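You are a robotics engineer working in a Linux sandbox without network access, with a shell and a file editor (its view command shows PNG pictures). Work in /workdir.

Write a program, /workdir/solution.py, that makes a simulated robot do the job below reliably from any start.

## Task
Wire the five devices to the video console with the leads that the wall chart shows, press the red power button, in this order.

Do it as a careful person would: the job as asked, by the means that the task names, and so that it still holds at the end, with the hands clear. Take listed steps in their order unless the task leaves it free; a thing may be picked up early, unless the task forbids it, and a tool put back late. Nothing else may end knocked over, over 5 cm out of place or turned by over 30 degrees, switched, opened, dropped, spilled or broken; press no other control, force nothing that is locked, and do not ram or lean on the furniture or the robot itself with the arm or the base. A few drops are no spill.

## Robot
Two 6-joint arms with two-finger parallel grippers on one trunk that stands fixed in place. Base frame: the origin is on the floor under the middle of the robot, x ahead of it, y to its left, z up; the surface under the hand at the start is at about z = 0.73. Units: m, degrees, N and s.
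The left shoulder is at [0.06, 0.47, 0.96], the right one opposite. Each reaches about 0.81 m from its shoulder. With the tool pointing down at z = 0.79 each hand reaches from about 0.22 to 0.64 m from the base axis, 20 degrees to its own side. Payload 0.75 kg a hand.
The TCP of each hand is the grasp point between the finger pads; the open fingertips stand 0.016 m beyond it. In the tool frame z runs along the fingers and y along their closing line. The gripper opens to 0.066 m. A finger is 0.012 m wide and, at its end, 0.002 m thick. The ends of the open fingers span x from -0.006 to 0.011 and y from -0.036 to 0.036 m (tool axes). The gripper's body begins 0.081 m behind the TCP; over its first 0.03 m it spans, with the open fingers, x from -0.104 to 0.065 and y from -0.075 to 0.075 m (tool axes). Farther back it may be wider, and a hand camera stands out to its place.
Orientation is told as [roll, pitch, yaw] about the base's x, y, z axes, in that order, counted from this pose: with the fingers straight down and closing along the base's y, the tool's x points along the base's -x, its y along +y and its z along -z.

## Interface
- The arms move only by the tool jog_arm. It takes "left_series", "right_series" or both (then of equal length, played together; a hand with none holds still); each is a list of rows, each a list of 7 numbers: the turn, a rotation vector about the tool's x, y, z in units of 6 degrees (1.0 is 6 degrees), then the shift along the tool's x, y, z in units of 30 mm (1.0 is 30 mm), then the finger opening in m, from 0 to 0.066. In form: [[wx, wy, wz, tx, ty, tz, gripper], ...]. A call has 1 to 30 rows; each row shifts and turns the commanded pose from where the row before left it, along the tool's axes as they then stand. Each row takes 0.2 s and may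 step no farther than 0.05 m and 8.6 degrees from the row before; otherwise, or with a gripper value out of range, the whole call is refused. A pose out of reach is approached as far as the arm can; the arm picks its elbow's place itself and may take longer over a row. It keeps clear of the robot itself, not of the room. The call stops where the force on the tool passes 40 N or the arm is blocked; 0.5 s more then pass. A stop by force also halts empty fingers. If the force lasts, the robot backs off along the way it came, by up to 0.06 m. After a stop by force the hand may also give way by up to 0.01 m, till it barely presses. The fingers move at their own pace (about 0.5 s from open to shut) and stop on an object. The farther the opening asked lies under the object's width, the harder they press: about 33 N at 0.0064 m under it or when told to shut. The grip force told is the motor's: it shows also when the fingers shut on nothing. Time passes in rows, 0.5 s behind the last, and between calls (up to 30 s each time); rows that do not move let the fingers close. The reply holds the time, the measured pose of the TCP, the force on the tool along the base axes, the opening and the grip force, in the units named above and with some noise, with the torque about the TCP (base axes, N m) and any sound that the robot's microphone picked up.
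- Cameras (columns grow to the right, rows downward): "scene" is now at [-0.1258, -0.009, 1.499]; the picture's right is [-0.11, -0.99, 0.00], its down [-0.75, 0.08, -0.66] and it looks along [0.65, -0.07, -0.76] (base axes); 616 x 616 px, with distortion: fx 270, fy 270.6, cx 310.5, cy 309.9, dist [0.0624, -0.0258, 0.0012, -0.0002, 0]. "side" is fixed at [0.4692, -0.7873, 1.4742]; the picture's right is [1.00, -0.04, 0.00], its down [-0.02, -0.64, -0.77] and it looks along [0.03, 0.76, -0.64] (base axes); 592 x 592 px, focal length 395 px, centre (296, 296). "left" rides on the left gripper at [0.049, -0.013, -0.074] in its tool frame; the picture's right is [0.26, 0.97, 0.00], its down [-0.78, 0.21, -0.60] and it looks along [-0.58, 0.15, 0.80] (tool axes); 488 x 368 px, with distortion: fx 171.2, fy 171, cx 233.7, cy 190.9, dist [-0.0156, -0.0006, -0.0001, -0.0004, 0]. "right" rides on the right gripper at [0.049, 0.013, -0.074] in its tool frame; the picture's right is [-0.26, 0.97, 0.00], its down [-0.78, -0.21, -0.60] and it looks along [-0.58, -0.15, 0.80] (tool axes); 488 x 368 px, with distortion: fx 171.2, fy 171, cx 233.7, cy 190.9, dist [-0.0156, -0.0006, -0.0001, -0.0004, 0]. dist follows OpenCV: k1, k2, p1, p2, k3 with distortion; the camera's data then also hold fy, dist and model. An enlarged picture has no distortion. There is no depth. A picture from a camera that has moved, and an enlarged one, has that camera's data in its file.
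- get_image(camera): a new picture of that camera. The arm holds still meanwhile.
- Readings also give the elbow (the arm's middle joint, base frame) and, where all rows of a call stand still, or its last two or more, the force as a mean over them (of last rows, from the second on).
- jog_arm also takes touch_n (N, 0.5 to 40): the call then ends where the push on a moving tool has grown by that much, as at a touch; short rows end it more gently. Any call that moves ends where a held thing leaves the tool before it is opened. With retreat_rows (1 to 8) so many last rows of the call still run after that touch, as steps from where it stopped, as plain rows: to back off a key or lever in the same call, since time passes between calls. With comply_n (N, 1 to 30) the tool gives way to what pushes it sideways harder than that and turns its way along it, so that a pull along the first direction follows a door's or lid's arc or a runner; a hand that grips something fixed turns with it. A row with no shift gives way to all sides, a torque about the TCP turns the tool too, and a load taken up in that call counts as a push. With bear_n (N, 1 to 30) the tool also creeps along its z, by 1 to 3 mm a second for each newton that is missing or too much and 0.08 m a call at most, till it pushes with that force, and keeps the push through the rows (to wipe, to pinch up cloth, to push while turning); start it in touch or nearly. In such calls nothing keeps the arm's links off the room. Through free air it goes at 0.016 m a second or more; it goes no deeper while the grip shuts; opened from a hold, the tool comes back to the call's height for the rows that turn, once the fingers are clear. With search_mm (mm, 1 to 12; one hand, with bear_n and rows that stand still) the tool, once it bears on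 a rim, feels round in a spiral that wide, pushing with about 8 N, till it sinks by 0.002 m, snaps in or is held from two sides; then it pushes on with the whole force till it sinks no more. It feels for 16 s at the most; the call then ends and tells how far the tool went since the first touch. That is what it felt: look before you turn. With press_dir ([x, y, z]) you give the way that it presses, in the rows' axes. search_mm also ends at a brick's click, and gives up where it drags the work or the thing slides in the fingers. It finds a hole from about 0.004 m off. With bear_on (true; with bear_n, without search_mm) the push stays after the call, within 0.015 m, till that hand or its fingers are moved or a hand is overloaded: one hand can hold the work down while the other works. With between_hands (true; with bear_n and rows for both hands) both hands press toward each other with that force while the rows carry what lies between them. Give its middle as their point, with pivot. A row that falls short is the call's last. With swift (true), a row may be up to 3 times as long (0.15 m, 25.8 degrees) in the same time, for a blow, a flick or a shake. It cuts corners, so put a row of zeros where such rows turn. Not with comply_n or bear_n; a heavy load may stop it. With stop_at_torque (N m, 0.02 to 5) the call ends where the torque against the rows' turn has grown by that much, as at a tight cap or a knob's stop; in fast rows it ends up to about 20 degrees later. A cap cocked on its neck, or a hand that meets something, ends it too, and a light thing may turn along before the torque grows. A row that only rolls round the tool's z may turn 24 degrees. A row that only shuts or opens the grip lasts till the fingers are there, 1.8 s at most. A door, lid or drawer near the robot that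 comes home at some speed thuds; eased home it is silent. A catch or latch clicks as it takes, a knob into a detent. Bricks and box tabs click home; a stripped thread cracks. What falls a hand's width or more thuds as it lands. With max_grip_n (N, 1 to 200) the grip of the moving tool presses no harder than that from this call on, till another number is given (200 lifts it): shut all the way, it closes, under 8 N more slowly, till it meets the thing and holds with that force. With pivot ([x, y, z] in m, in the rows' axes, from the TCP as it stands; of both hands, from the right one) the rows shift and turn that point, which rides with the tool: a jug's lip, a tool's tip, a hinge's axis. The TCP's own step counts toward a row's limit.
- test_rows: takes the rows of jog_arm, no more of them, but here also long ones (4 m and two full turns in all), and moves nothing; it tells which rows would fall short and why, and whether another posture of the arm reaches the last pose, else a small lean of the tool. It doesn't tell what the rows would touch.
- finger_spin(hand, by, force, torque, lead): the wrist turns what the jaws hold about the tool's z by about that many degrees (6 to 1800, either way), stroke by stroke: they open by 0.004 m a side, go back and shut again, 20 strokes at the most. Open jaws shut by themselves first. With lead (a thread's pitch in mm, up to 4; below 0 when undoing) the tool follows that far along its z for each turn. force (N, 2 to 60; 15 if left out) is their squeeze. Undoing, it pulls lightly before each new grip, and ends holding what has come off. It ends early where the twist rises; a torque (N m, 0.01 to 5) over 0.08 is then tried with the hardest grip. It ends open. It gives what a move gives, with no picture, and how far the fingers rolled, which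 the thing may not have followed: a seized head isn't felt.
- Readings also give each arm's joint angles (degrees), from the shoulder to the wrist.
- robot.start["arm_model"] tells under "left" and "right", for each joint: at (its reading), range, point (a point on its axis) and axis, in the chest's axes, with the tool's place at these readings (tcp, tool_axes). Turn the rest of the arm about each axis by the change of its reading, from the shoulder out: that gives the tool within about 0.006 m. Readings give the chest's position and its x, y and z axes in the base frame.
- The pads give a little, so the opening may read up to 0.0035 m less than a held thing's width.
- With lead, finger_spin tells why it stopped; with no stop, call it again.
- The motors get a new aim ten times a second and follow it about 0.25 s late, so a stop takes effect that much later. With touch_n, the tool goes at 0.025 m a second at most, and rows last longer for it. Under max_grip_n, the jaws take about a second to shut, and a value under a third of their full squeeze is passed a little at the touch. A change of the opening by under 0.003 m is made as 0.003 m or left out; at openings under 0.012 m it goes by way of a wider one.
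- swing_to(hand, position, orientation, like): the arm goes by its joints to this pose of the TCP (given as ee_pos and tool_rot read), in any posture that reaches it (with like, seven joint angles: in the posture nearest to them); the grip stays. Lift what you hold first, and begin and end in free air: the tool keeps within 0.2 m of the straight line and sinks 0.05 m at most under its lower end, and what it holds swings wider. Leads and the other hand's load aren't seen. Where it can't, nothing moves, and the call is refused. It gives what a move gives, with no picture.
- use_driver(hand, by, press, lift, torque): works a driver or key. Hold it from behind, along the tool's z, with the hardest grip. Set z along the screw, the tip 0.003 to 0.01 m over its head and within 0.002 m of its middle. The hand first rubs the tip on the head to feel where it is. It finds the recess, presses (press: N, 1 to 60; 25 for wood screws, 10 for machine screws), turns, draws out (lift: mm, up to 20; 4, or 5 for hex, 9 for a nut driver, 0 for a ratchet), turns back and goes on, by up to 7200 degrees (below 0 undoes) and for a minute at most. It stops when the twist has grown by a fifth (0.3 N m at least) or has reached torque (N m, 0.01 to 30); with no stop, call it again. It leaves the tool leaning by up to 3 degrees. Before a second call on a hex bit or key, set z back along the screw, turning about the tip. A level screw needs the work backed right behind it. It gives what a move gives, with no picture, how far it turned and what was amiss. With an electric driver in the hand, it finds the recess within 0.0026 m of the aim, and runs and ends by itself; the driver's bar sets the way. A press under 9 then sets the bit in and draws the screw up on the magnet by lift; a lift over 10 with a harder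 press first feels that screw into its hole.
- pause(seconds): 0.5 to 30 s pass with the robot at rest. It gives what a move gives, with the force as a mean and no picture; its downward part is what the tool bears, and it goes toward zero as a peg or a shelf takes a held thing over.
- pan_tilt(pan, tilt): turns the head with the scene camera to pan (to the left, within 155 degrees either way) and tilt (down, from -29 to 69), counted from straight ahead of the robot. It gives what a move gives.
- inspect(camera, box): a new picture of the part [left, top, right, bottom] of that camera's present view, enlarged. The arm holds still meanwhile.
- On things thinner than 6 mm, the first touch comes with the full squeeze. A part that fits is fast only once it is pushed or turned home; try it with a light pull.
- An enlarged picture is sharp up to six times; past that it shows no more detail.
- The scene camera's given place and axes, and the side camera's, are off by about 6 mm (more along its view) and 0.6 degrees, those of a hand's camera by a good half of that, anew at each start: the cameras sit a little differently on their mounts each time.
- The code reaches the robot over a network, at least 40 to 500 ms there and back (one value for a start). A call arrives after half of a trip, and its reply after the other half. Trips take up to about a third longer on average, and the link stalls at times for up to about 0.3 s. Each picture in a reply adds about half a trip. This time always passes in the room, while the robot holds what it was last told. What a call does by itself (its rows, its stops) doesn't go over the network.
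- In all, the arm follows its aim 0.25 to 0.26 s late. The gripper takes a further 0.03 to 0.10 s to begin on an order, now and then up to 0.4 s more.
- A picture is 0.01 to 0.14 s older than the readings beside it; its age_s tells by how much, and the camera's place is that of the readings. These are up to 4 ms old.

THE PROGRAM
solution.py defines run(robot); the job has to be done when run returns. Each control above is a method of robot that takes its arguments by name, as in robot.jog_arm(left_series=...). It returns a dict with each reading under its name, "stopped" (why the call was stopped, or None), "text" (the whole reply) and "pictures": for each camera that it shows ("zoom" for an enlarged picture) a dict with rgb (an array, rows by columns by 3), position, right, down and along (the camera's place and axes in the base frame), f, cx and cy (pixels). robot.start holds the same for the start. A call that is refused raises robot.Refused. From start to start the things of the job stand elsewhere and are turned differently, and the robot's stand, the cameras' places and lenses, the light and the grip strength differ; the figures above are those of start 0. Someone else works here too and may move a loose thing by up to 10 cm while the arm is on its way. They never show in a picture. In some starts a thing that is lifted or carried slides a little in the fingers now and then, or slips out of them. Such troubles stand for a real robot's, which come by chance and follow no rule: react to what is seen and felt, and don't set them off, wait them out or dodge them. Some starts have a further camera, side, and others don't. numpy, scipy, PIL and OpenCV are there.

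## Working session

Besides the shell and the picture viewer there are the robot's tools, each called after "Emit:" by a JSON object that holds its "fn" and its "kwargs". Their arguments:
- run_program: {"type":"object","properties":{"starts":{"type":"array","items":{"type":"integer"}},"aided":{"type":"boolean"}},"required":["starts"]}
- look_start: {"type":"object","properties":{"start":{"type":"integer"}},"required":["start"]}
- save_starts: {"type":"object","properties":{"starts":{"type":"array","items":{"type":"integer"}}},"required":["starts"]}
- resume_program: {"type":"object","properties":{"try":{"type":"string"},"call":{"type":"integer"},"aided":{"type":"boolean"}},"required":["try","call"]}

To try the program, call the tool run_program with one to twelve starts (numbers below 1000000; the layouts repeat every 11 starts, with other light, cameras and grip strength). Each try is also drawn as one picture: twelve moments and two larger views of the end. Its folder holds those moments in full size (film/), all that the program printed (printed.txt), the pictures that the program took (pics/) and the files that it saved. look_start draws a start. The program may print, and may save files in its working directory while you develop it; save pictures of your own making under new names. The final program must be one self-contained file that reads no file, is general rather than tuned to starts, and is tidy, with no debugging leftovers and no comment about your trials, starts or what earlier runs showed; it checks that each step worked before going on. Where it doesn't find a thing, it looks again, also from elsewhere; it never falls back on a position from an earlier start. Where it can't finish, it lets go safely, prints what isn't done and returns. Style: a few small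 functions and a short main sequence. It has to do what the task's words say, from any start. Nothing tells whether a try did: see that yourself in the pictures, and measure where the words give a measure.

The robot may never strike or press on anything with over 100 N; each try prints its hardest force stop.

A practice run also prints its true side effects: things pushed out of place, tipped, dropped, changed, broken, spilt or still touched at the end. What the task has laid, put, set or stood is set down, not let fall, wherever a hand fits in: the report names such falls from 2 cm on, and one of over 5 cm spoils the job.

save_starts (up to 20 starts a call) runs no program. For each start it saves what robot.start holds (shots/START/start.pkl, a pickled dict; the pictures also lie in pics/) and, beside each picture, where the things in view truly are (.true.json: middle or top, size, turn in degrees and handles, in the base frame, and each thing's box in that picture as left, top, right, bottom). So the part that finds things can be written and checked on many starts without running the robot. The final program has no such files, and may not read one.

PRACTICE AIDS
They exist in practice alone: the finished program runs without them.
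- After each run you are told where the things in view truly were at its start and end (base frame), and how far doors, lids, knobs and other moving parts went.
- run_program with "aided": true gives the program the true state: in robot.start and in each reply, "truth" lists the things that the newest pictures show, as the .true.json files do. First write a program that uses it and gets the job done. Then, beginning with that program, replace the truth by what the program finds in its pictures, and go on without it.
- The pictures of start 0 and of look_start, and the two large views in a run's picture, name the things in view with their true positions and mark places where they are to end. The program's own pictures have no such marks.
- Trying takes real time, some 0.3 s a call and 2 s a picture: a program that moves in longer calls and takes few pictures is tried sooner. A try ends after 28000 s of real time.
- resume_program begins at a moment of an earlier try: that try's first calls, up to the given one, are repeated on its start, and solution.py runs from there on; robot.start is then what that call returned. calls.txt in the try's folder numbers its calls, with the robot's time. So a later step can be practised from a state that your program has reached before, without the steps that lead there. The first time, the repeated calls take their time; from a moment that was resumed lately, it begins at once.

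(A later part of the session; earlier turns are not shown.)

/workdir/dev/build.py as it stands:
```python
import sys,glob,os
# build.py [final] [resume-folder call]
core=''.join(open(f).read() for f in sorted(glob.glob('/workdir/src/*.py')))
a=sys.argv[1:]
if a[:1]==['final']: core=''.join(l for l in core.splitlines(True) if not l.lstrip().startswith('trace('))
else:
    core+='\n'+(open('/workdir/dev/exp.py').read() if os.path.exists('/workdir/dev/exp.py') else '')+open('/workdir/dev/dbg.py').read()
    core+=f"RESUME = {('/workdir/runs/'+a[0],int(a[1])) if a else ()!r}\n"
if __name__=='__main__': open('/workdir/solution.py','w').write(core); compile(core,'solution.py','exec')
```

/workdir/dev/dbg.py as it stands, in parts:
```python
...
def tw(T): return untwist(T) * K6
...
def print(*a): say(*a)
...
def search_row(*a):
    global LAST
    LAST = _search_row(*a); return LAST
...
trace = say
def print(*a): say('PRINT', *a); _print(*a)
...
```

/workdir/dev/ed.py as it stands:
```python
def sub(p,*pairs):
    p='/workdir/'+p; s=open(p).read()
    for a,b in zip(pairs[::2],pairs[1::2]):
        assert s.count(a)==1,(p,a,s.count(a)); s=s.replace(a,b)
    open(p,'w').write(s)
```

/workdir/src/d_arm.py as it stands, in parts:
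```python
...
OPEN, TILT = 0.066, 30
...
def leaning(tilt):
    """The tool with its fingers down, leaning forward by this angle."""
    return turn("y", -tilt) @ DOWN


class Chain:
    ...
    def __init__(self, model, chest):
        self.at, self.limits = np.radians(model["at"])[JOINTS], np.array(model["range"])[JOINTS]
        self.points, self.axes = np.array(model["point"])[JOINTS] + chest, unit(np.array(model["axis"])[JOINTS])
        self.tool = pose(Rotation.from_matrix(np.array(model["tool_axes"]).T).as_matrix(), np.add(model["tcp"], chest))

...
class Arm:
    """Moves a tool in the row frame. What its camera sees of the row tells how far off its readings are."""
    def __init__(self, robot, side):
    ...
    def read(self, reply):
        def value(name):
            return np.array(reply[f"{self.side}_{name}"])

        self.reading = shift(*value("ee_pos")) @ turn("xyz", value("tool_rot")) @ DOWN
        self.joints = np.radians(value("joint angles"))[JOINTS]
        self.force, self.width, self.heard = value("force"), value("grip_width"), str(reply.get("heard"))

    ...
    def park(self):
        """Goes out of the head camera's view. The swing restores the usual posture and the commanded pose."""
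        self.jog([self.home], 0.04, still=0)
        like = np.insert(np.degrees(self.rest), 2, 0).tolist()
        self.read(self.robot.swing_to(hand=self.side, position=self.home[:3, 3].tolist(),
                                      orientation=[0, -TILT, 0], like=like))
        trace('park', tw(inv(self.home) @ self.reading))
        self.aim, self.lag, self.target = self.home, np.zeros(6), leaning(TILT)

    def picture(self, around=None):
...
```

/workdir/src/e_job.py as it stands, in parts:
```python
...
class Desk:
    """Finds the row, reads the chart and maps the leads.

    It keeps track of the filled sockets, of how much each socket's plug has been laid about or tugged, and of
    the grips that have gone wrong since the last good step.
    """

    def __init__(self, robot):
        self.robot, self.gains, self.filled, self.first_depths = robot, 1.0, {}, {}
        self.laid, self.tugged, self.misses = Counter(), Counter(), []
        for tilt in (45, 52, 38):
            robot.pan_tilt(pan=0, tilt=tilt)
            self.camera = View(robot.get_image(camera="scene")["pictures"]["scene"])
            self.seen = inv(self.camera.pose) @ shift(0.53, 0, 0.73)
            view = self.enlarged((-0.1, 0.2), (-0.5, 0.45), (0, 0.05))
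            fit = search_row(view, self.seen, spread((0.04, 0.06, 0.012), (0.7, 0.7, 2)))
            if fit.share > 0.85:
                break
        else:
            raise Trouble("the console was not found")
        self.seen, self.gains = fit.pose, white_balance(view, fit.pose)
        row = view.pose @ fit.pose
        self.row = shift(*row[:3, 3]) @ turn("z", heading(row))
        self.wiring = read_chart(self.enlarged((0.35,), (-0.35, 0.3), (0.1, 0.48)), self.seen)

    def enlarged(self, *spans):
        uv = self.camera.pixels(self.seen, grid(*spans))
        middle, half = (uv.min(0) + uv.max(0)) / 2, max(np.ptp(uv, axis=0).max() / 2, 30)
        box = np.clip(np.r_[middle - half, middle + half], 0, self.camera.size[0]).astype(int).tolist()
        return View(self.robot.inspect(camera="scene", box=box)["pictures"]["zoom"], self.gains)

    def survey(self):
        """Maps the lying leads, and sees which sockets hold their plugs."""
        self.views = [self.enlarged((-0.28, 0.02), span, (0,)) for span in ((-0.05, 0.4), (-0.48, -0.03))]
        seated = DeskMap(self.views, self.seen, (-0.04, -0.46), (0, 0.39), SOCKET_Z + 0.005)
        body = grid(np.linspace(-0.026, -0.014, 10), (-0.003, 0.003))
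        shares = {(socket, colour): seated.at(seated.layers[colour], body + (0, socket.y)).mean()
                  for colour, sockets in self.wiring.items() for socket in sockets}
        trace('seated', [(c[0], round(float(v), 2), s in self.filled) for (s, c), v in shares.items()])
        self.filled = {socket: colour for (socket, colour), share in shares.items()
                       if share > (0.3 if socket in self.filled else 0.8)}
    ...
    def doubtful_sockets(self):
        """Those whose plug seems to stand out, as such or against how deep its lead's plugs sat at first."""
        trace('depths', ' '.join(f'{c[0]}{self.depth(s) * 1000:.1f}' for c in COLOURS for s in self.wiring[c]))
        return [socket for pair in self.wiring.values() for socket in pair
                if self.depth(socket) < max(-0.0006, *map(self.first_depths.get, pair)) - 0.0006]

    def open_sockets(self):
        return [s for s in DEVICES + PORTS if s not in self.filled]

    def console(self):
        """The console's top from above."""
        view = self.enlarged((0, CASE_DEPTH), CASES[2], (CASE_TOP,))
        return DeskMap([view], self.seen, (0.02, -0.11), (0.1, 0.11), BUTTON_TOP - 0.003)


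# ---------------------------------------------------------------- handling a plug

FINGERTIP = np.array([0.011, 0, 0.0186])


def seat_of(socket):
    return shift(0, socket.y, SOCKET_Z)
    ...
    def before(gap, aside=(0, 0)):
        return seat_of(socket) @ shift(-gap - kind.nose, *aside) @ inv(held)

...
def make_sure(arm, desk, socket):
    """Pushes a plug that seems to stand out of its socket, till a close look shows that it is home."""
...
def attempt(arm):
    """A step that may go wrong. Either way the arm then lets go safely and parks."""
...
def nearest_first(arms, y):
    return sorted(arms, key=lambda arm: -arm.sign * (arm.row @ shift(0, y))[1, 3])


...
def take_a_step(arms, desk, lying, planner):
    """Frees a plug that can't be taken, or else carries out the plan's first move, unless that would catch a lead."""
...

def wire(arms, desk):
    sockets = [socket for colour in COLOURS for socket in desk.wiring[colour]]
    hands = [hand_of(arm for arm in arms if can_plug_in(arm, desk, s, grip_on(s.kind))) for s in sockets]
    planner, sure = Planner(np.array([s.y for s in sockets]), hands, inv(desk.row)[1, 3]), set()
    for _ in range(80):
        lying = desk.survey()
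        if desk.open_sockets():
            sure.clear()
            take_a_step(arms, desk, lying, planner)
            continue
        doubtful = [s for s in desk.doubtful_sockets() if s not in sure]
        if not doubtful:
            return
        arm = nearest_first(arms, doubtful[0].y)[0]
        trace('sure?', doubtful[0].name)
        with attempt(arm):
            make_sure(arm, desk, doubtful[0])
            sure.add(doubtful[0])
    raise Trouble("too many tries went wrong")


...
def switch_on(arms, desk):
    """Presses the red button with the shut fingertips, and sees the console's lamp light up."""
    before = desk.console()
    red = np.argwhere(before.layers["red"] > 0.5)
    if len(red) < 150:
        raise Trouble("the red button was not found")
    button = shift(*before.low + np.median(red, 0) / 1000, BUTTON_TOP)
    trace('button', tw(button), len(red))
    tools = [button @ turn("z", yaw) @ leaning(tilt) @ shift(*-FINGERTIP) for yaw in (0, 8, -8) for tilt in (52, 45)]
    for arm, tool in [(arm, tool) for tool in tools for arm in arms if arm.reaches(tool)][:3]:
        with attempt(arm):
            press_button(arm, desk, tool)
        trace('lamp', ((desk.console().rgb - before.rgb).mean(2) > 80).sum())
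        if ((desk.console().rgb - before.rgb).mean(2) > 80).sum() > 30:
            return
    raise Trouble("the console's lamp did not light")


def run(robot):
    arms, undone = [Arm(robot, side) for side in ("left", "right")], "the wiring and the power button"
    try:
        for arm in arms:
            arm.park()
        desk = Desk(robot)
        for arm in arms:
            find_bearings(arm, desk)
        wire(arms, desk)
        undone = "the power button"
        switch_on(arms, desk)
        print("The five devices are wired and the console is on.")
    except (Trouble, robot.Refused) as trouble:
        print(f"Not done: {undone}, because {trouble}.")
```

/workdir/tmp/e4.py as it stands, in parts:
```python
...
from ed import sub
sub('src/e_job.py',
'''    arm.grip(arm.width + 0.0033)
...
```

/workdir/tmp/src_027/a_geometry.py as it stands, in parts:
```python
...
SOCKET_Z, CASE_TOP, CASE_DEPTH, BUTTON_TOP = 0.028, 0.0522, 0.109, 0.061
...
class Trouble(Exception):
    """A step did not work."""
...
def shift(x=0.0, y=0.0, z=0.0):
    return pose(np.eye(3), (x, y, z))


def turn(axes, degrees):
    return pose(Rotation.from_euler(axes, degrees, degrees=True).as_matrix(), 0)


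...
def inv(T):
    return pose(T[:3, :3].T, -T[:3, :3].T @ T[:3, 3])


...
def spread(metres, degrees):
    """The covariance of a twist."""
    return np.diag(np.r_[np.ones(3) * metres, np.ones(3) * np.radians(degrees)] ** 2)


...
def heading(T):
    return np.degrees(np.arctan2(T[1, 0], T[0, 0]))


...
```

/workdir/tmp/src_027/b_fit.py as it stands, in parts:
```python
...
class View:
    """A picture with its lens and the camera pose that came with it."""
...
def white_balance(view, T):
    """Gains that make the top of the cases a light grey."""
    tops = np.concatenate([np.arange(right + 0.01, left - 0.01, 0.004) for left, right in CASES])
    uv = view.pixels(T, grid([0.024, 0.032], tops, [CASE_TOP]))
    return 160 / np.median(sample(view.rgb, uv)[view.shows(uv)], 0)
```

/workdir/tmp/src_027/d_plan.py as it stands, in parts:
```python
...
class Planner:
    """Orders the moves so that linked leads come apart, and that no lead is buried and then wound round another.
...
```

```bash
cd /workdir && sed -n 90,200p src/c_things.py; cat src/d_plan.py
```

```text
        for k in np.argsort(way)[:np.isfinite(way).sum()]:
            near = hops[k] < 10
            if 5 < near.sum() < 18:
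                offsets = points[near] - points[near].mean(0)
                along = np.linalg.svd(offsets)[2][0]
                dx, dy = along * np.sign(-way[near] @ offsets @ along)
                spots.append(shift(*points[near].mean(0)) @ turn("z", np.degrees(np.arctan2(dy, dx))))
        return spots


def middle_of(plug):
    return apply(plug, (-BODY / 2, 0, 0))[:2]


def turned_part(profile):
    angles = np.arange(48) * np.pi / 24
    return np.array([(x, r * np.cos(a), r * np.sin(a)) for x, r in profile for a in angles])


def plug_parts(kind):
    """Points on the body and on the sleeve of a plug, each of them convex."""
    r, arc = kind.rounding, np.radians(np.arange(0, 91, 15))
    if kind.flat:
        a, b = grid(arc, arc).T
        corner = r * np.c_[np.sin(a), np.cos(a) * np.cos(b), np.cos(a) * np.sin(b)] - r
        corner += np.array([BODY, kind.width, kind.height]) / 2
        body = np.vstack([corner * signs for signs in grid(*[(-1, 1)] * 3)]) - (BODY / 2, 0, 0)
    else:
        body = turned_part([(x + way * r * (np.sin(a) - 1), kind.width / 2 + r * (np.cos(a) - 1))
                            for x, way in ((-BODY, -1), (0, 1)) for a in arc])
    return body, turned_part([(-BODY, 0.004), (-BODY - SLEEVE, 0.00275)])


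def plug_edges(view, T, parts):
    """The outline of a plug's body and sleeve, as seen in this view."""
    pixels = [view.pixels(T, part).astype(np.float32) for part in parts]
    hulls = [cv2.convexHull(uv, returnPoints=False)[:, 0] for uv in pixels]
    cable = cv2.convexHull(view.pixels(T, turned_part([(-BODY - SLEEVE, 0.002), (-0.05, 0.003)])).astype(np.float32))
    covers, edges = [uv[hull] for uv, hull in zip(pixels, hulls)] + [cable], []
    for k in (0, 1):
        ring = np.r_[hulls[k], hulls[k][0]]
        run = np.r_[0, np.cumsum(np.linalg.norm(np.diff(pixels[k][ring], axis=0), axis=1))]
        stops = np.arange(0, run[-1], max(3, run[-1] / 150))
        points = np.array([np.interp(stops, run, column) for column in parts[k][ring].T]).T
        along = unit(np.diff(parts[k][ring], axis=0))[np.searchsorted(run, stops, "right") - 1]
        free = [all(cv2.pointPolygonTest(c, tuple(uv), True) < -2 for c in covers[:k] + covers[k + 1:])
                for uv in view.pixels(T, points).tolist()]
        edges.append(np.c_[points, along, unit(parts[k].mean(0) - points), 0 * stops][free])
    return np.vstack(edges)


def fit_plug(view, colour, kind, prior, covariance):
    """Seeks a plug's outline within three standard deviations of the prior, then fits it."""
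    parts, plane = plug_parts(kind), likeness(view.rgb, colour)
    if colour == "white":
        plane = cv2.GaussianBlur(np.log(view.rgb + 12), (0, 0), 0.6) @ np.float32([-2.6, 0, 4])
    T, rng = prior, np.random.default_rng(0)
    for scale, blur in ((1.2, 5), (0.4, 3), (0.15, 2)):
        edges, soft = plug_edges(view, T, parts), cv2.GaussianBlur(plane, (0, 0), blur)
        guesses = rng.multivariate_normal(np.zeros(6), covariance * scale ** 2, 500)
        T = max([T] + [T @ twist(d) for d in guesses], key=lambda T: contrast(view, T, edges, soft, blur))
    return fit_edges(view, plane, lambda T: plug_edges(view, T, parts), prior, covariance, (8, 6, 4, 3, 3), T)


def read_chart(view, T):
    """Follows the coloured lines from the device boxes down to the console bar. Gives each colour's two sockets."""
    z, y = np.arange(0.5, 0.06, -0.001), np.arange(0.35, -0.4, -0.001)
    wall = sample(view.rgb, view.pixels(T, grid([0.35], y, z).reshape(len(y), len(z), 3))).transpose(1, 0, 2).copy()
    dark = (wall.max(2) < 0.6 * np.median(wall.max(2))).astype(np.uint8)
    left, bar, width, _ = cv2.boundingRect(cv2.morphologyEx(dark[:350], cv2.MORPH_OPEN, np.ones((3, 301))))
    ends = {}
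    for colour in COLOURS[:4]:
        lines = likeness(wall, colour)[max(bar - width // 3, 0):bar, left:left + width] > 0.4
        rows = np.nonzero(lines.sum(1) > 1)[0]
        if len(rows) > 20:
            ends[colour] = [int(5 * np.median(np.nonzero(lines[part])[1]) / width) for part in (rows[:8], rows[-8:])]
    spare = [set(range(5)) - set(taken) for taken in zip(*ends.values())]
    if len(ends) < 4 or any(len(s) != 1 for s in spare):
        raise Trouble("the wall chart could not be read")
    ends["white"] = [s.pop() for s in spare]
    wiring = {colour: sorted([DEVICES[a], PORTS[b]], key=lambda s: s.y) for colour, (a, b) in ends.items()}
    if any(right.kind != left.kind for right, left in wiring.values()):
        raise Trouble("the wall chart does not agree with the sockets")
    return wiring


FINGER = [np.array([(0.006, 0, 0.016), (-0.001, 0, 0.016), (0.006, 0.002, 0.016), (-0.028, 0.0078, -0.058),
                    (0.019, 0.006, -0.045), (0.019, 0.028, -0.045), (-0.028, 0.03, -0.058)]),
          np.array([(0.0255, 0.009, -0.046), (0.0255, 0.029, -0.046), (0.021, 0.04, -0.07), (-0.028, 0.0078, -0.058),
                    (-0.028, 0.008, -0.085), (-0.028, 0.04, -0.085), (0.021, 0.009, -0.07)])]
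FINGER_LINES = [((0.006, -0.0002, 0.016), (-0.0012, -0.0002, 0.016), (0, -1, 0)),
                ((-0.0012, -0.0002, 0.016), (-0.0146, 0.0037, -0.02), (0, -1, 0)),
                ((0.0075, 0.0035, 0.0177), (0.0145, 0.0166, -0.015), (1, 0, 1))]


def fit_fingers(view, prior, opening):
    """Finds the tool in a hand camera's frame by the outline of its open fingers."""
    edges = []
    for side in ((1, -1, 1), (1, 1, 1)):
        for start, end, rising in FINGER_LINES:
            start, end = (np.array([start, end]) + (0, opening / 2, 0)) * side
            start, end = 0.87 * start + 0.13 * end, 0.1 * start + 0.9 * end
            edges.append(edge_line(start, end, np.multiply(rising, side), 0, 0.001))
    edges, planes = np.vstack(edges), view.tones()
    light, steps = cv2.GaussianBlur(planes[..., 0], (0, 0), 1) / 3, np.arange(-0.012, 0.0121, 0.001)
    start = max((shift(*d) @ prior for d in grid(steps, steps, [-0.004, 0, 0.004])),
                key=lambda T: contrast(view, T, edges, light, 2.5))
    eye = adjoint(inv(prior))
    return fit_edges(view, planes, lambda _: edges, prior, eye @ spread(0.004, 0.4) @ eye.T, (6, 5, 4, 3, 3), start)


# ---------------------------------------------------------------- the order of the work

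ACROSS = 0.07
Ends = namedtuple("Ends", "y home hands over marks links bend laid")
Crossing = namedtuple("Crossing", "place upper lower lying")


def crossings(courses):
    """Where the leg of one end passes over that of another. Each leg is thought to go on to the row, above all."""
    lines = [np.r_[[(0.01, course[0, 1], 2)], course, [(0.01, course[-1, 1], 2)]] for course in courses]
    for pair in combinations(range(len(lines)), 2):
        a, b = (lines[k] @ (1, 1j, 0) + k * (3e-6 + 7e-6j) for k in pair)
        sides = [(np.diff(p).conj()[:, None] * (q - p[:-1, None])).imag > 0 for p, q in ((a, b), (b, a))]
        for steps in np.argwhere(np.diff(sides[0]) & np.diff(sides[1]).T):
            (_, lower, place), (shown, upper, _) = sorted(
                (lines[k][n:n + 2, 2].max(), 2 * k + int(n >= lines[k][:, 0].argmin()), tuple(lines[k][n, :2]))
                for k, n in zip(pair, steps))
            yield Crossing(place, upper, lower, shown < 2)


def linking(marks):
    """How badly two leads are linked, by the marks of their four ends: 0 if they can be drawn apart."""
    span = marks.max(0) - marks.min(0)
    return span.clip(max=7) * (span > 2) * 0.6


class Tangle:
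    """How the leads lie on one another. Ends 2i and 2i + 1 are the right and the left plug of lead i.

    over[i, j] tells that lead i is on lead j at their foremost crossing. marks[e, j] is the Fox colouring of end e
    in its lead's pair with lead j: a leg that passes under another has its mark mirrored in the other's.
    """

    def __init__(self, courses):
        self.crossings, self.over = sorted(crossings(courses)), np.zeros((5, 5), bool)
        self.marks = 1 * (np.arange(10)[:, None] // 2 > np.arange(5))
        for _, upper, lower, lying in self.crossings:
            i, j = upper // 2, lower // 2
            self.marks[lower, i] = 2 * self.marks[upper, j] - self.marks[lower, i]
            if lying:
                self.over[i, j], self.over[j, i] = True, False
        right, left = self.marks[::2], self.marks[1::2]
        self.links = linking(np.array([right, left, right.T, left.T]))


def splay(y, bend):
    """The heading to which its cord turns a lying plug: away from the lead's bend."""
    return np.clip(np.degrees(np.arctan2(y - bend, 0.18)), -50, 50)


def dragged(bend, y, partner, plugged):
    """Where a lead's bend comes to lie when its ends go to these places, so many of them into sockets."""
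    middle, slack = (y + partner) / 2, 0.13 - 0.05 * plugged
    return np.clip(bend, middle - slack, middle + slack)


def hand_to_lay(y):
    return np.sign(y) * (abs(y) > ACROSS)


def hand_to_take(y, angle):
    return np.sign(y - 0.002 * angle) * (abs(y - 0.002 * angle) > 0.035)


def gaps_between(y, bend, lead):
    """For each row of ten ends and five bends, how far its given lead is from each of the five."""
    low = np.minimum(np.minimum(y[:, ::2], y[:, 1::2]), bend - 0.03)
    high, rows = np.maximum(np.maximum(y[:, ::2], y[:, 1::2]), bend + 0.03), np.arange(len(y))
    return np.maximum(low - high[rows, lead, None], low[rows, lead, None] - high)


class Planner:
    """Orders the moves so that linked leads come apart, and that no lead is buried and then wound round another.

    Only places along the row count. bend[i] is where the cord of lead i turns round. A hand is 1 where only the
    left arm reaches, -1 where only the right one does, else 0. A plan has a step to plug in each end and some
    steps to lay an end aside, each with its end, its place and its time.
    """
    PLANS, ASIDE = 400, 12

    def __init__(self, goals, hands, middle):
        self.goals, self.middle, self.rng = goals, middle, np.random.default_rng(0)
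        self.hands, self.plans = np.r_[hands, np.zeros(self.ASIDE)], self.random_plans()
        apart = goals[::2, None] > goals[1::2]
        self.strain = (1 + (apart | apart.T)).repeat(2, 1)

    def random_plans(self):
        plans = self.rng.uniform((0, -0.34, 0), (10, 0.33, 1), (self.PLANS, 10 + self.ASIDE, 3))
        plans[:, :10, 0], plans[:, :10, 1] = np.arange(10), self.goals
        return plans

    def costs(self, plans, ends):
        """Plays all plans through. Moves cost, and more so if they cross, cover, drag or twist a lead."""
        y, home, hands, over, marks, links, bend = (np.repeat(a[None], len(plans), 0) for a in ends[:7])
        rows, cost = np.arange(len(plans)), np.zeros(len(plans))
        for step in plans[..., 2].argsort(1).T:
            end, aside = plans[rows, step, 0].astype(int), step >= 10
            lead, start, live = end // 2, y[rows, end], ~home[rows, end]
            stop, others = np.where(live, plans[rows, step, 1], start), np.arange(10) // 2 != lead[:, None]
            hand, partner = self.hands[step] + aside * hand_to_lay(stop - self.middle), y[rows, end ^ 1]
            cords = y + 0.07 * home * (y[:, np.arange(10) ^ 1] - y)
            at_start, at_stop = (np.clip(2 - abs(cords - at[:, None]) / 0.018, 0, 1) * others for at in (start, stop))
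            crossed = (abs(y - (start + stop)[:, None] / 2) < abs(stop - start)[:, None] / 2) & others
            passed = crossed | (at_stop > 0.9)
            under, width = over[rows, :, lead], (stop - partner) * (end % 2 * 2 - 1)
            wound = passed * (1.6 + 3 * links[rows, lead].repeat(2, 1))
            hooks = under.repeat(2, 1) * (2 * at_start + self.strain[lead] * (0.5 + 0.3 * ~home + wound))
            cost += live * (abs(stop - start) + aside * (1.2 + ends.laid[end] + 2 * at_stop.sum(1))
                            + (home * at_start + hooks).sum(1) + 25 * np.maximum(abs(width) - 0.25, 0)
                            + np.clip(200 * (0.042 - width), 0, 12) + 10 * (hand * hands[rows, end] < 0)
                            + 0.3 * ~aside * links.sum((1, 2)))
            theirs, mine, partners = marks[rows, :, lead], marks[rows, end], marks[rows, end ^ 1]
            marks[rows, :, lead] = theirs = np.where(crossed, 2 * mine.repeat(2, 1) - theirs, theirs)
            freed = (theirs[:, ::2] == theirs[:, 1::2]) & (mine != partners)
            fours = np.array([theirs[:, ::2], theirs[:, 1::2], mine, partners])
            links[rows, lead] = links[rows, :, lead] = linking(fours)
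            before, was = gaps_between(y, bend, lead), bend[rows, lead]
            now = np.where(live, dragged(was, stop, partner, home[rows, end ^ 1] + 1.0 * ~aside), was)
            y[rows, end], home[rows, end], bend[rows, lead] = stop, ~(live & aside), now
            hands[rows, end], turned = (hand_to_take(at - self.middle, splay(at, now)) for at in (stop, partner))
            hands[rows, end ^ 1] = np.where(abs(now - was) > 0.02, turned, hands[rows, end ^ 1])
            gaps = gaps_between(y, bend, lead)
            together = (gaps < np.maximum(before, 0.01) + 1e-6) & others[:, ::2]
            covers = ~under & (gaps < before.clip(max=0.02) - 0.01) | live[:, None] & (passed[:, ::2] | passed[:, 1::2])
            over[rows, lead] = together & ~freed & (over[rows, lead] | covers)
            over[rows, :, lead] = together & under | freed
        return cost + 0.6 * (links * self.strain[:, ::2]).sum((1, 2))

    def variants(self):
        """The plans with some steps drawn anew or nudged. In some, a plug is laid aside and plugged in later."""
        luck, fresh = self.rng.random(self.plans.shape), self.random_plans()
        plans = np.where((luck < 0.025) | (luck[..., :1] > 0.975), fresh, self.plans)
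        nudge = self.rng.normal(0, 0.012, (self.PLANS, self.ASIDE)) * (luck[:, 10:, 1] > 0.85)
        plans[:, 10:, 1] = np.clip(plans[:, 10:, 1] + nudge, -0.34, 0.33)
        rows = np.flatnonzero(luck[:, 0, 1] < 0.25)
        step = self.rng.integers(10, 10 + self.ASIDE, len(rows))
        end = fresh[rows, step, 0].astype(int)
        plans[rows, step] = np.c_[end, fresh[rows, step, 1], plans[rows, end, 2]]
        plans[rows, end, 2] += (1 - plans[rows, end, 2]) * fresh[rows, step, 2]
        return plans

    def anneal(self, ends):
        """Improves the plans. The best one so far is kept unless another is clearly better."""
        self.plans[1:self.ASIDE + 1] = self.plans[0]
        self.plans[np.arange(self.ASIDE) + 1, np.arange(self.ASIDE) + 10, 2] = 1
        costs = self.costs(self.plans, ends)
        best, least = self.plans[costs.argmin()].copy(), costs.min() - 0.2
        for k, heat in enumerate(np.geomspace(1.2, 0.06, 40 * (~ends.home).sum() ** 2)):
            trials = self.variants()
            if k % 200 == 199:
                order, fifth = costs.argsort(), self.PLANS // 5
                trials[order[-fifth:]], costs[order[-fifth:]] = self.plans[order[:fifth]], np.inf
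            tried = self.costs(trials, ends)
            taken = tried < costs + heat * self.rng.exponential(size=self.PLANS)
            self.plans[taken], costs[taken] = trials[taken], tried[taken]
            if costs.min() < least:
                best, least = self.plans[costs.argmin()].copy(), costs.min()
        self.plans[0] = best
        trace('cost', least)

    def moves(self, ends):
        """The steps of the best plan: an end, and its place or None for its socket."""
        self.anneal(ends)
        best, home = self.plans[0], ends.home.copy()
        for step in best[:, 2].argsort():
            end = int(best[step, 0])
            if not home[end]:
                home[end] = step < 10
                yield end, None if step < 10 else best[step, 1]
```

```bash
cd /workdir && cp -r src tmp/src_031 && python3 - <<'E'
import sys; sys.path.insert(0,'dev')
from ed import sub
s=open('src/e_job.py').read()
a=s.index("    def __init__(self, robot):\n        self.robot, self.gains"); b=s.index("    def enlarged(self")
s=s[:a]+'''    def __init__(self, robot):
        self.robot, self.gains, self.filled, self.first_depths = robot, 1.0, {}, {}
        self.laid, self.tugged, self.misses, self.checked = Counter(), Counter(), [], set()
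        self.camera = View(robot.start["pictures"]["scene"])
        self.seen = inv(self.camera.pose) @ shift(0.53, 0, 0.73)

    def turn_head(self, pan, tilt):
        self.robot.pan_tilt(pan=pan, tilt=tilt)
        camera = View(self.robot.get_image(camera="scene")["pictures"]["scene"])
        self.seen, self.camera = inv(camera.pose) @ self.camera.pose @ self.seen, camera

    def seek(self, find):
        """Gives what find() gives. Where that fails, it looks again with the head turned other ways."""
        for pan, tilt in ((8, 52), (-8, 38), (0, 45)):
            with suppress(Trouble):
                return find()
            self.turn_head(pan, tilt)
        return find()

    def explore(self):
        self.turn_head(0, 45)
        self.row = self.seek(self.find_row)
        self.wiring = self.seek(lambda: read_chart(self.enlarged((0.35,), (-0.35, 0.3), (0.1, 0.48)), self.seen))

    def find_row(self):
        view = self.enlarged((-0.1, 0.2), (-0.5, 0.45), (0, 0.05))
        fit = search_row(view, self.seen, spread((0.04, 0.06, 0.012), (0.7, 0.7, 2)))
        if fit.share <= 0.85:
            raise Trouble("the console was not found")
        self.seen, self.gains, row = fit.pose, white_balance(view, fit.pose), view.pose @ fit.pose
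        return shift(*row[:3, 3]) @ turn("z", heading(row))

'''+s[b:]
open('src/e_job.py','w').write(s)
sub('src/e_job.py',
'''    It keeps track of the filled sockets, of how much each socket's plug has been laid about or tugged, and of
    the grips that have gone wrong since the last good step.
''','''    It keeps track of the filled and the checked sockets, of how much each socket's plug has been laid about or
    tugged, and of the grips that have gone wrong since the last good step.
''',
'''        return [socket for pair in self.wiring.values() for socket in pair
                if self''','''        return [socket for pair in self.wiring.values() for socket in pair if socket not in self.checked
                if self''',
'''(0.1, 0.11), BUTTON_TOP - 0.003)
''','''(0.1, 0.11), BUTTON_TOP - 0.003)

    def find_button(self):
        top = self.console()
        red = np.argwhere(top.layers["red"] > 0.5)
        if len(red) < 150:
            raise Trouble("the red button was not found")
        return shift(*top.low + np.median(red, 0) / 1000, BUTTON_TOP)
''',
'''def wire(arms, desk):
''','''def advance(arms, desk, planner):
    """Looks at the desk and does the next thing that the wiring needs. Tells whether nothing was left to do."""
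    lying = desk.survey()
    if desk.open_sockets():
        desk.checked.clear()
        take_a_step(arms, desk, lying, planner)
        return False
    doubtful = desk.doubtful_sockets()
    if doubtful:
        arm = nearest_first(arms, doubtful[0].y)[0]
        trace('sure?', doubtful[0].name)
        with attempt(arm):
            make_sure(arm, desk, doubtful[0])
            desk.checked.add(doubtful[0])
    return not doubtful


def wire(arms, desk):
''',
'''    planner, sure = Planner(np.array([s.y for s in sockets]), hands, inv(desk.row)[1, 3]), set()
    for _ in range(80):
        lying = desk.survey()
        if desk.open_sockets():
            sure.clear()
            take_a_step(arms, desk, lying, planner)
            continue
        doubtful = [s for s in desk.doubtful_sockets() if s not in sure]
        if not doubtful:
            return
        arm = nearest_first(arms, doubtful[0].y)[0]
        trace('sure?', doubtful[0].name)
        with attempt(arm):
            make_sure(arm, desk, doubtful[0])
            sure.add(doubtful[0])
    raise Trouble("too many tries went wrong")
''','''    planner = Planner(np.array([s.y for s in sockets]), hands, inv(desk.row)[1, 3])
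    if not any(desk.seek(lambda: advance(arms, desk, planner)) for _ in range(80)):
        raise Trouble("too many tries went wrong")
''',
'''    before = desk.console()
    red = np.argwhere(before.layers["red"] > 0.5)
    if len(red) < 150:
        raise Trouble("the red button was not found")
    button = shift(*before.low + np.median(red, 0) / 1000, BUTTON_TOP)
    trace('button', tw(button), len(red))
''','''    button, before = desk.seek(desk.find_button), desk.console()
    trace('button', tw(button))
''',
'''    arms, undone = [Arm(robot, side) for side in ("left", "right")], "the wiring and the power button"
''','''    arms, desk = [Arm(robot, side) for side in ("left", "right")], Desk(robot)
''',
'''        desk = Desk(robot)
        for arm''','''        desk.explore()
        for arm''',
'''        undone = "the power button"
''','',
'''        print(f"Not done: {undone}, because {trouble}.")
''','''        undone = [f"the {socket.name} socket" for socket in desk.open_sockets()] + ["the power button"]
        print(f"Stopped because {trouble}. Not done: {', '.join(undone)}.")
''')
sub('src/d_arm.py',
'''        self.read(self.robot.swing_to(hand=self.side, position=self.home[:3, 3].tolist(),
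                                      orientation=[0, -TILT, 0], like=like))
        trace('park', tw(inv(self.home) @ self.reading))
        self.aim, self.lag, self.target = self.home, np.zeros(6), leaning(TILT)
''','''        with suppress(self.robot.Refused):
            self.read(self.robot.swing_to(hand=self.side, position=self.home[:3, 3].tolist(),
                                          orientation=[0, -TILT, 0], like=like))
            self.aim = self.home
        trace('park', tw(inv(self.home) @ self.reading))
        self.lag, self.target = np.zeros(6), leaning(TILT)
''')
E
cat > dev/exp.py <<'E'

def failing_once(f, at=1):
    n = [0]
    def g(*a):
        n[0] += 1
        if n[0] == at: trace('FORCED', f.__name__); raise Trouble('forced')
        return f(*a)
    return g
read_chart = failing_once(read_chart); Desk.find_button = failing_once(Desk.find_button); take_a_step = failing_once(take_a_step, 6)
E
python3 dev/build.py; grep -n "def doubtful_sockets" -A 6 src/e_job.py
```

```text
69:    def doubtful_sockets(self):
70-        """Those whose plug seems to stand out, as such or against how deep its lead's plugs sat at first."""
71-        trace('depths', ' '.join(f'{c[0]}{self.depth(s) * 1000:.1f}' for c in COLOURS for s in self.wiring[c]))
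72-        return [socket for pair in self.wiring.values() for socket in pair if socket not in self.checked
73-                if self.depth(socket) < max(-0.0006, *map(self.first_depths.get, pair)) - 0.0006]
74-
75-    def open_sockets(self):
```

Emit:
{"fn": "run_program", "kwargs": {"starts": [205]}}

```text
start 205: the program ran to its end; ended at 1446 s after 566 calls; force stops 0; side effects: none; picture: runs/032_start205/film.png
truly, at the start (base frame, m): yellow lead middle [0.336, -0.038, 0.733]; yellow plug middle [0.449, 0.023, 0.736], turned -78.0 degrees; yellow plug middle [0.464, -0.047, 0.736], turned -78.0 degrees; red lead middle [0.295, 0.329, 0.732]; red plug middle [0.425, 0.326, 0.735], turned -107.0 degrees; red plug middle [0.404, 0.257, 0.735], turned -107.0 degrees; green lead middle [0.336, 0.093, 0.732]; green plug middle [0.435, 0.181, 0.736], turned -64.0 degrees; green plug middle [0.467, 0.117, 0.736], turned -64.0 degrees; blue lead middle [0.279, -0.316, 0.732]; blue plug middle [0.367, -0.22, 0.735], turned -58.0 degrees; blue plug middle [0.404, -0.281, 0.735], turned -58.0 degrees; white lead middle [0.279, -0.151, 0.732]; white plug middle [0.376, -0.063, 0.735], turned -64.0 degrees; white plug middle [0.408, -0.128, 0.735], turned -64.0 degrees; red power button middle [0.591, -0.013, 0.789], slid to -0.0 (shut 0.0, open 0.003)
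truly, at the end (base frame, m): yellow lead middle [0.399, 0.218, 0.755]; yellow plug middle [0.511, 0.312, 0.758], turned -90.0 degrees; yellow plug middle [0.511, 0.101, 0.758], turned 90.0 degrees; red lead middle [0.387, 0.181, 0.743]; red plug middle [0.51, 0.225, 0.758], turned -90.0 degrees; red plug middle [0.51, 0.145, 0.758], turned -90.0 degrees; green lead middle [0.387, -0.046, 0.743]; green plug middle [0.513, 0.013, 0.758], turned -90.0 degrees; green plug middle [0.513, -0.098, 0.758], turned -90.0 degrees; blue lead middle [0.405, -0.088, 0.746]; blue plug middle [0.51, 0.057, 0.758], turned -90.0 degrees; blue plug middle [0.511, -0.187, 0.758], turned -90.0 degrees; white lead middle [0.404, -0.14, 0.743]; white plug middle [0.51, -0.031, 0.758], turned -90.0 degrees; white plug middle [0.511, -0.28, 0.758], turned -90.0 degrees; red power button middle [0.591, -0.013, 0.789], slid to -0.0 (shut 0.0, open 0.003)
truly, parts that move: red power button slides from 0 (shut) to 3 (open) mm: -0 at the start, -0 to 3 on the way, -0 at the end
The five devices are wired and the console is on.
```

```bash
cd /workdir && grep "FORCED\|=====\|tug\|sure?\|depths\|button\|press\|lamp\|plan " runs/032_start205/log.txt | cut -c1-140; python3 dev/t28.py 032 | head -4
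```

```text
[8] FORCED read_chart
[31] plan Yl(32) Wl(-7) Yr(27) Wl Gr(-6) Gr Gl Bl(2) Br Yr Bl Wr Rr Rl Yl | y>w yw1
[31] ===== yellow key light left [-58.23 -31.95  10.50] 0.016 -30.0 0.0 False
[52] plan Wl Yr(27) Gr(-5) Gr Gl Yr Bl(1) Rr Br Rl Bl Wr Yl | y>r y>g 
[52] ===== white console DRIVE right [-128.18   -0.54   42.50] 0.016 -30.0 0.0 True
[86] plan Yr(27) Gr(-5) Gr Gl Yr Bl(1) Rr Br Rl Bl Wr Yl | y>r y>g 
[86] ===== yellow console LIGHT left [-79.94 -56.24 -71.00] 0.016 -30.0 0.0 False
[107] plan Gr(-5) Gr Gl Yr Bl(1) Rr Br Rl Bl Wr Yl | y>r 
[107] ===== green desk microphone left [-42.81  64.42  25.00] 0.016 -30.0 0.0 False
[127] plan Gr Gl Yr Bl(1) Rr Br Rl Bl Wr Yl | y>r 
[127] ===== green desk microphone right [-101.31  -53.41  -12.00] 0.016 -30.0 0.0 True
[163] FORCED take_a_step
[167] plan Gl Yr Bl(1) Rr Br Rl Bl Wr Yl | y>r g>w 
[167] ===== green console MIC left [-79.32 128.57  49.00] 0.016 -30.0 0.0 True
[202] plan Yr Bl(1) Rr Br Rl Bl Wr Yl | y>r g>w 
[202] ===== yellow console LIGHT left [-126.53  252.52   -4.00] 0.016 -30.0 0.0 True
[236] plan Bl(1) Rr Br Rl Bl Wr Yl | y>r g>w 
[236] ===== blue console SCREEN right [-142.32 -271.61   29.50] 0.016 -17.0 0.0 False
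[256] plan Rr Br Rl Bl Wr Yl | y>r g>w b>g b>w 
[256] ===== red console CAM left [-103.98  195.88  -15.00] 0.016 -30.0 0.0 True
[290] plan Rl Br Yl Bl Wr | y>r g>w b>g b>w 
[290] ===== red studio camera left [-78.97 279.75  26.50] 0.013 -30.0 0.02 True
[324] plan Br Yl Bl Wr | y>r g>w b>g b>w 
[324] ===== blue preview screen right [ -95.38 -348.74  -57.00] 0.016 -30.0 0.0 True
[359] plan Yl Bl Wr | y>r b>g b>w w>g 
[359] ===== yellow key light left [-113.67  292.75   53.50] 0.016 -30.0 0.0 True
[393] plan Bl Wr | y>r b>g b>w w>g 
[393] ===== blue console SCREEN left [-84.62  15.31  39.00] 0.016 -30.0 0.02 True
[427] plan Wr | y>r g>w b>g b>w 
[427] ===== white video drive right [ -94.01 -185.89    2.50] 0.016 -30.0 0.0 True
[460] depths r1.9 r2.5 y2.5 y1.9 g3.6 g3.7 b3.9 b2.9 w2.8 w2.4
[460] sure? console CAM
[488] depths r2.6 r2.5 y2.5 y1.9 g3.6 g3.7 b3.9 b2.9 w2.8 w2.4
[488] sure? key light
[516] depths r2.6 r2.5 y2.5 y1.9 g3.6 g3.7 b3.9 b2.9 w2.8 w2.4
[516] sure? console SCREEN
[544] depths r2.6 r2.5 y2.5 y2.0 g3.6 g3.7 b3.9 b3.4 w2.8 w2.4
[544] FORCED find_button
[548] button [ 70.00 -71.00  61.00   0.00   0.00   0.00]
[557] press 5 [ 4.29 -2.45  1.73] [-6.10 -6.40  8.90] click
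[565] lamp 102
failed:
('bc', 'l') 1 0 n 5.0±0.0 fy 2.0±0.0 fz -0.3±0.0 dy 0.9±0.0 dz -0.2±0.0
('bd', 'r') 1 0 n 6.0±0.0 fy 0.6±0.0 fz -0.4±0.0 dy -0.4±0.0 dz 0.2±0.0
('gc', 'l') 1 0 n 6.0±0.0 fy 2.9±0.0 fz -2.0±0.0 dy 1.1±0.0 dz -0.2±0.0
```

View /workdir/runs/032_start205/film.png

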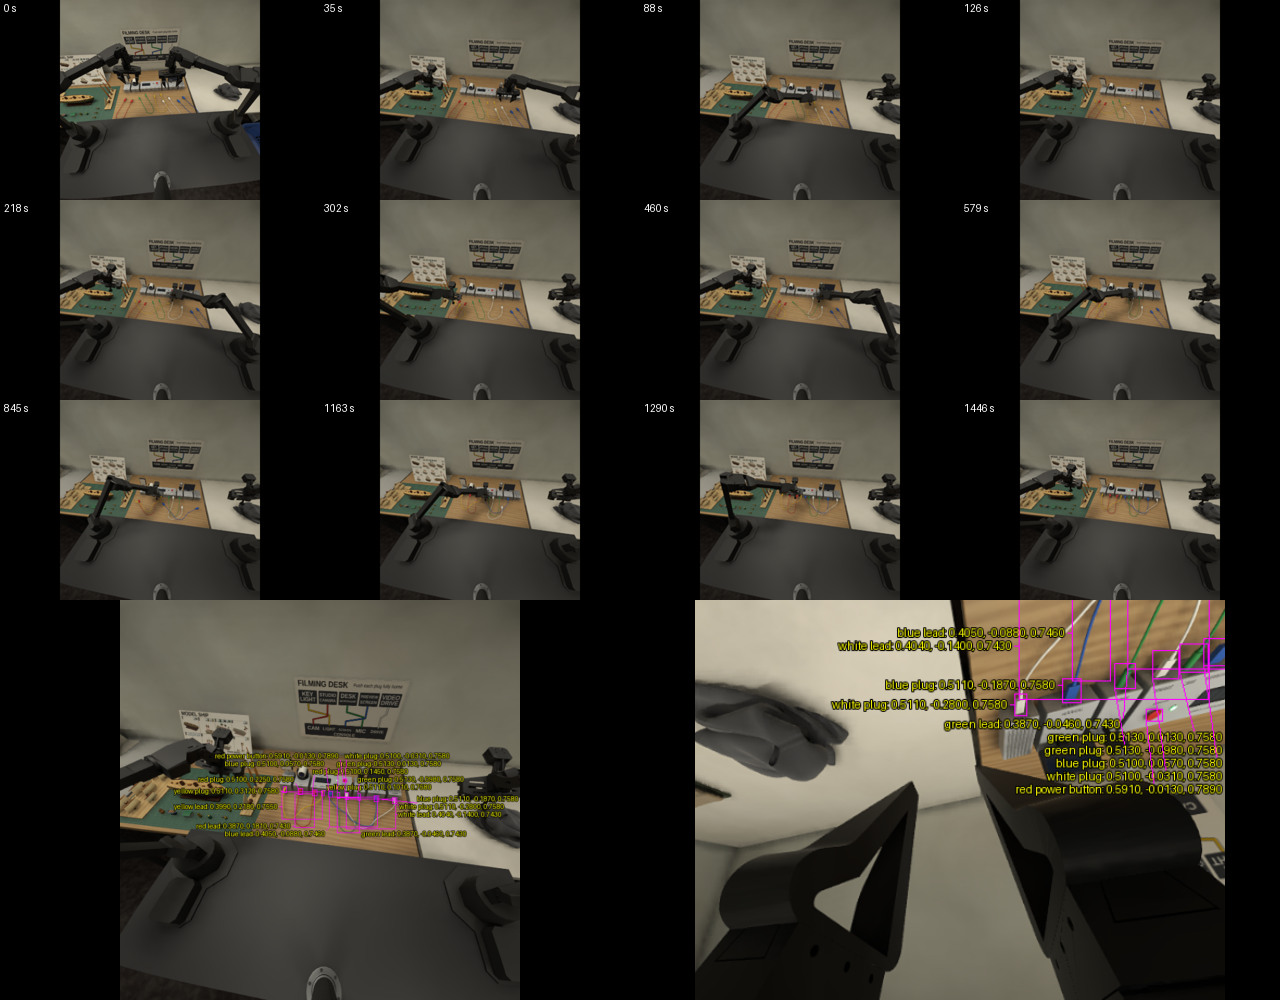

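```bash
cd /workdir && : > dev/exp.py && python3 dev/build.py final && cp -r src tmp/src_033 && cp solution.py tmp/final_033.py && wc -l solution.py && awk 'length>120' solution.py | wc -l; grep -n "trace\|open(\|pickle\|truth\|print(" solution.py; python3 -m pyflakes solution.py 2>&1 | head; python3 - <<'E'
import ast,re,collections
src=open('/workdir/solution.py').read(); t=ast.parse(src)
words=collections.Counter(re.findall(r'[A-Za-z_]\w*',src))
names=[n.name for n in ast.walk(t) if isinstance(n,(ast.FunctionDef,ast.ClassDef))]+[x.id for n in t.body if isinstance(n,ast.Assign) for tt in n.targets for x in ast.walk(tt) if isinstance(x,ast.Name)]
print('unused',[n for n in names if words[n]<2])
L=sorted(((n.end_lineno-n.lineno+1,n.name) for n in ast.walk(t) if isinstance(n,ast.FunctionDef)),reverse=True); print(L[:8],len(L))
E
tail -n 75 solution.py
```

```text
1465 solution.py
0
1178:        print(f"A step went wrong: {trouble}.")
1462:        print("The five devices are wired and the console is on.")
1465:        print(f"Stopped because {trouble}. Not done: {', '.join(undone)}.")
python3.13: No module named pyflakes
unused []
[(36, 'costs'), (32, 'plugs'), (27, 'stopover'), (27, 'plug_in'), (24, 'find_edges'), (23, 'move_plug'), (21, 'make_sure'), (20, 'read_chart')] 137
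    tangle = Tangle([errand.course for errand in every[::2]])
    moves = list(planner.moves(state_of(desk, tangle, every, ways)))
    for errand, some, y in ((every[end], ways[end], y) for end, y in moves):
        if some and len(errand.missed) < 6:
            hooked = hooks(desk, lying, tangle, errand, some[0].back, errand.socket.y if y is None else y)
            risky = hooked or in_the_way(lying, errand, some[0].back) > 0.2
            if not (risky and desk.tugged[errand.socket] < 3 and free_plug(arms, desk, lying, errand, hooked)):
                move_plug(arms, desk, lying, errand, some, y)
            return
    raise Trouble("no loose plug could be taken")


def advance(arms, desk, planner):
    """Looks at the desk and does the next thing that the wiring needs. Tells whether nothing was left to do."""
    lying = desk.survey()
    if desk.open_sockets():
        desk.checked.clear()
        take_a_step(arms, desk, lying, planner)
        return False
    doubtful = desk.doubtful_sockets()
    if doubtful:
        arm = nearest_first(arms, doubtful[0].y)[0]
        with attempt(arm):
            make_sure(arm, desk, doubtful[0])
            desk.checked.add(doubtful[0])
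    return not doubtful


def wire(arms, desk):
    sockets = [socket for colour in COLOURS for socket in desk.wiring[colour]]
    hands = [hand_of(arm for arm in arms if can_plug_in(arm, desk, s, grip_on(s.kind))) for s in sockets]
    planner = Planner(np.array([s.y for s in sockets]), hands, inv(desk.row)[1, 3])
    if not any(desk.seek(lambda: advance(arms, desk, planner)) for _ in range(80)):
        raise Trouble("too many tries went wrong")


def press_button(arm, desk, tool):
    arm.opening = OPEN
    arm.move(shift(-0.14, 0, 0.07) @ tool, shift(-0.09, 0, 0.04) @ tool)
    look_at_row(arm, desk)
    arm.grip(0)
    arm.move(shift(z=0.03) @ tool, pace=0.015)
    arm.glide(*[shift(z=z) @ tool for z in (0.03, 0.021, 0.013, 0.007)])
    for force in (5, 9, 13, 17):
        if "click" not in arm.heard:
            arm.move(shift(z=-0.003) @ tool, pace=0.003, push=(0, 0, -force))
    arm.move(shift(z=0.03) @ tool, shift(-0.14, 0, 0.07) @ tool, pace=0.015)


def switch_on(arms, desk):
    """Presses the red button with the shut fingertips, and sees the console's lamp light up."""
    button, before = desk.seek(desk.find_button), desk.console()
    tools = [button @ turn("z", yaw) @ leaning(tilt) @ shift(*-FINGERTIP) for yaw in (0, 8, -8) for tilt in (52, 45)]
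    for arm, tool in [(arm, tool) for tool in tools for arm in arms if arm.reaches(tool)][:3]:
        with attempt(arm):
            press_button(arm, desk, tool)
        if ((desk.console().rgb - before.rgb).mean(2) > 80).sum() > 30:
            return
    raise Trouble("the console's lamp did not light")


def run(robot):
    arms, desk = [Arm(robot, side) for side in ("left", "right")], Desk(robot)
    try:
        for arm in arms:
            arm.park()
        desk.explore()
        for arm in arms:
            find_bearings(arm, desk)
        wire(arms, desk)
        switch_on(arms, desk)
        print("The five devices are wired and the console is on.")
    except (Trouble, robot.Refused) as trouble:
        undone = [f"the {socket.name} socket" for socket in desk.open_sockets()] + ["the power button"]
        print(f"Stopped because {trouble}. Not done: {', '.join(undone)}.")
```

```bash
cd /workdir && ls runs/031_start203/pics/*.png | sort -t/ -k4 -n | tail -6; python3 - <<'E'
import glob,cv2,numpy as np,os
f=sorted(glob.glob('/workdir/runs/031_start203/pics/*.png'),key=lambda p:int(os.path.basename(p).split('_')[0]))
z=[p for p in f if 'zoom' in p]
ims=[cv2.resize(cv2.imread(p),(616,616)) for p in (z[1],z[-2],z[-1],z[-3])]
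cv2.imwrite('/workdir/tmp/a.png',np.vstack([np.hstack(ims[:2]),np.hstack(ims[2:])]))
E
```

```text
runs/031_start203/pics/562_zoom.png
runs/031_start203/pics/563_zoom.png
runs/031_start203/pics/564_zoom.png
runs/031_start203/pics/566_right.png
runs/031_start203/pics/582_zoom.png
runs/031_start203/pics/583_zoom.png
```

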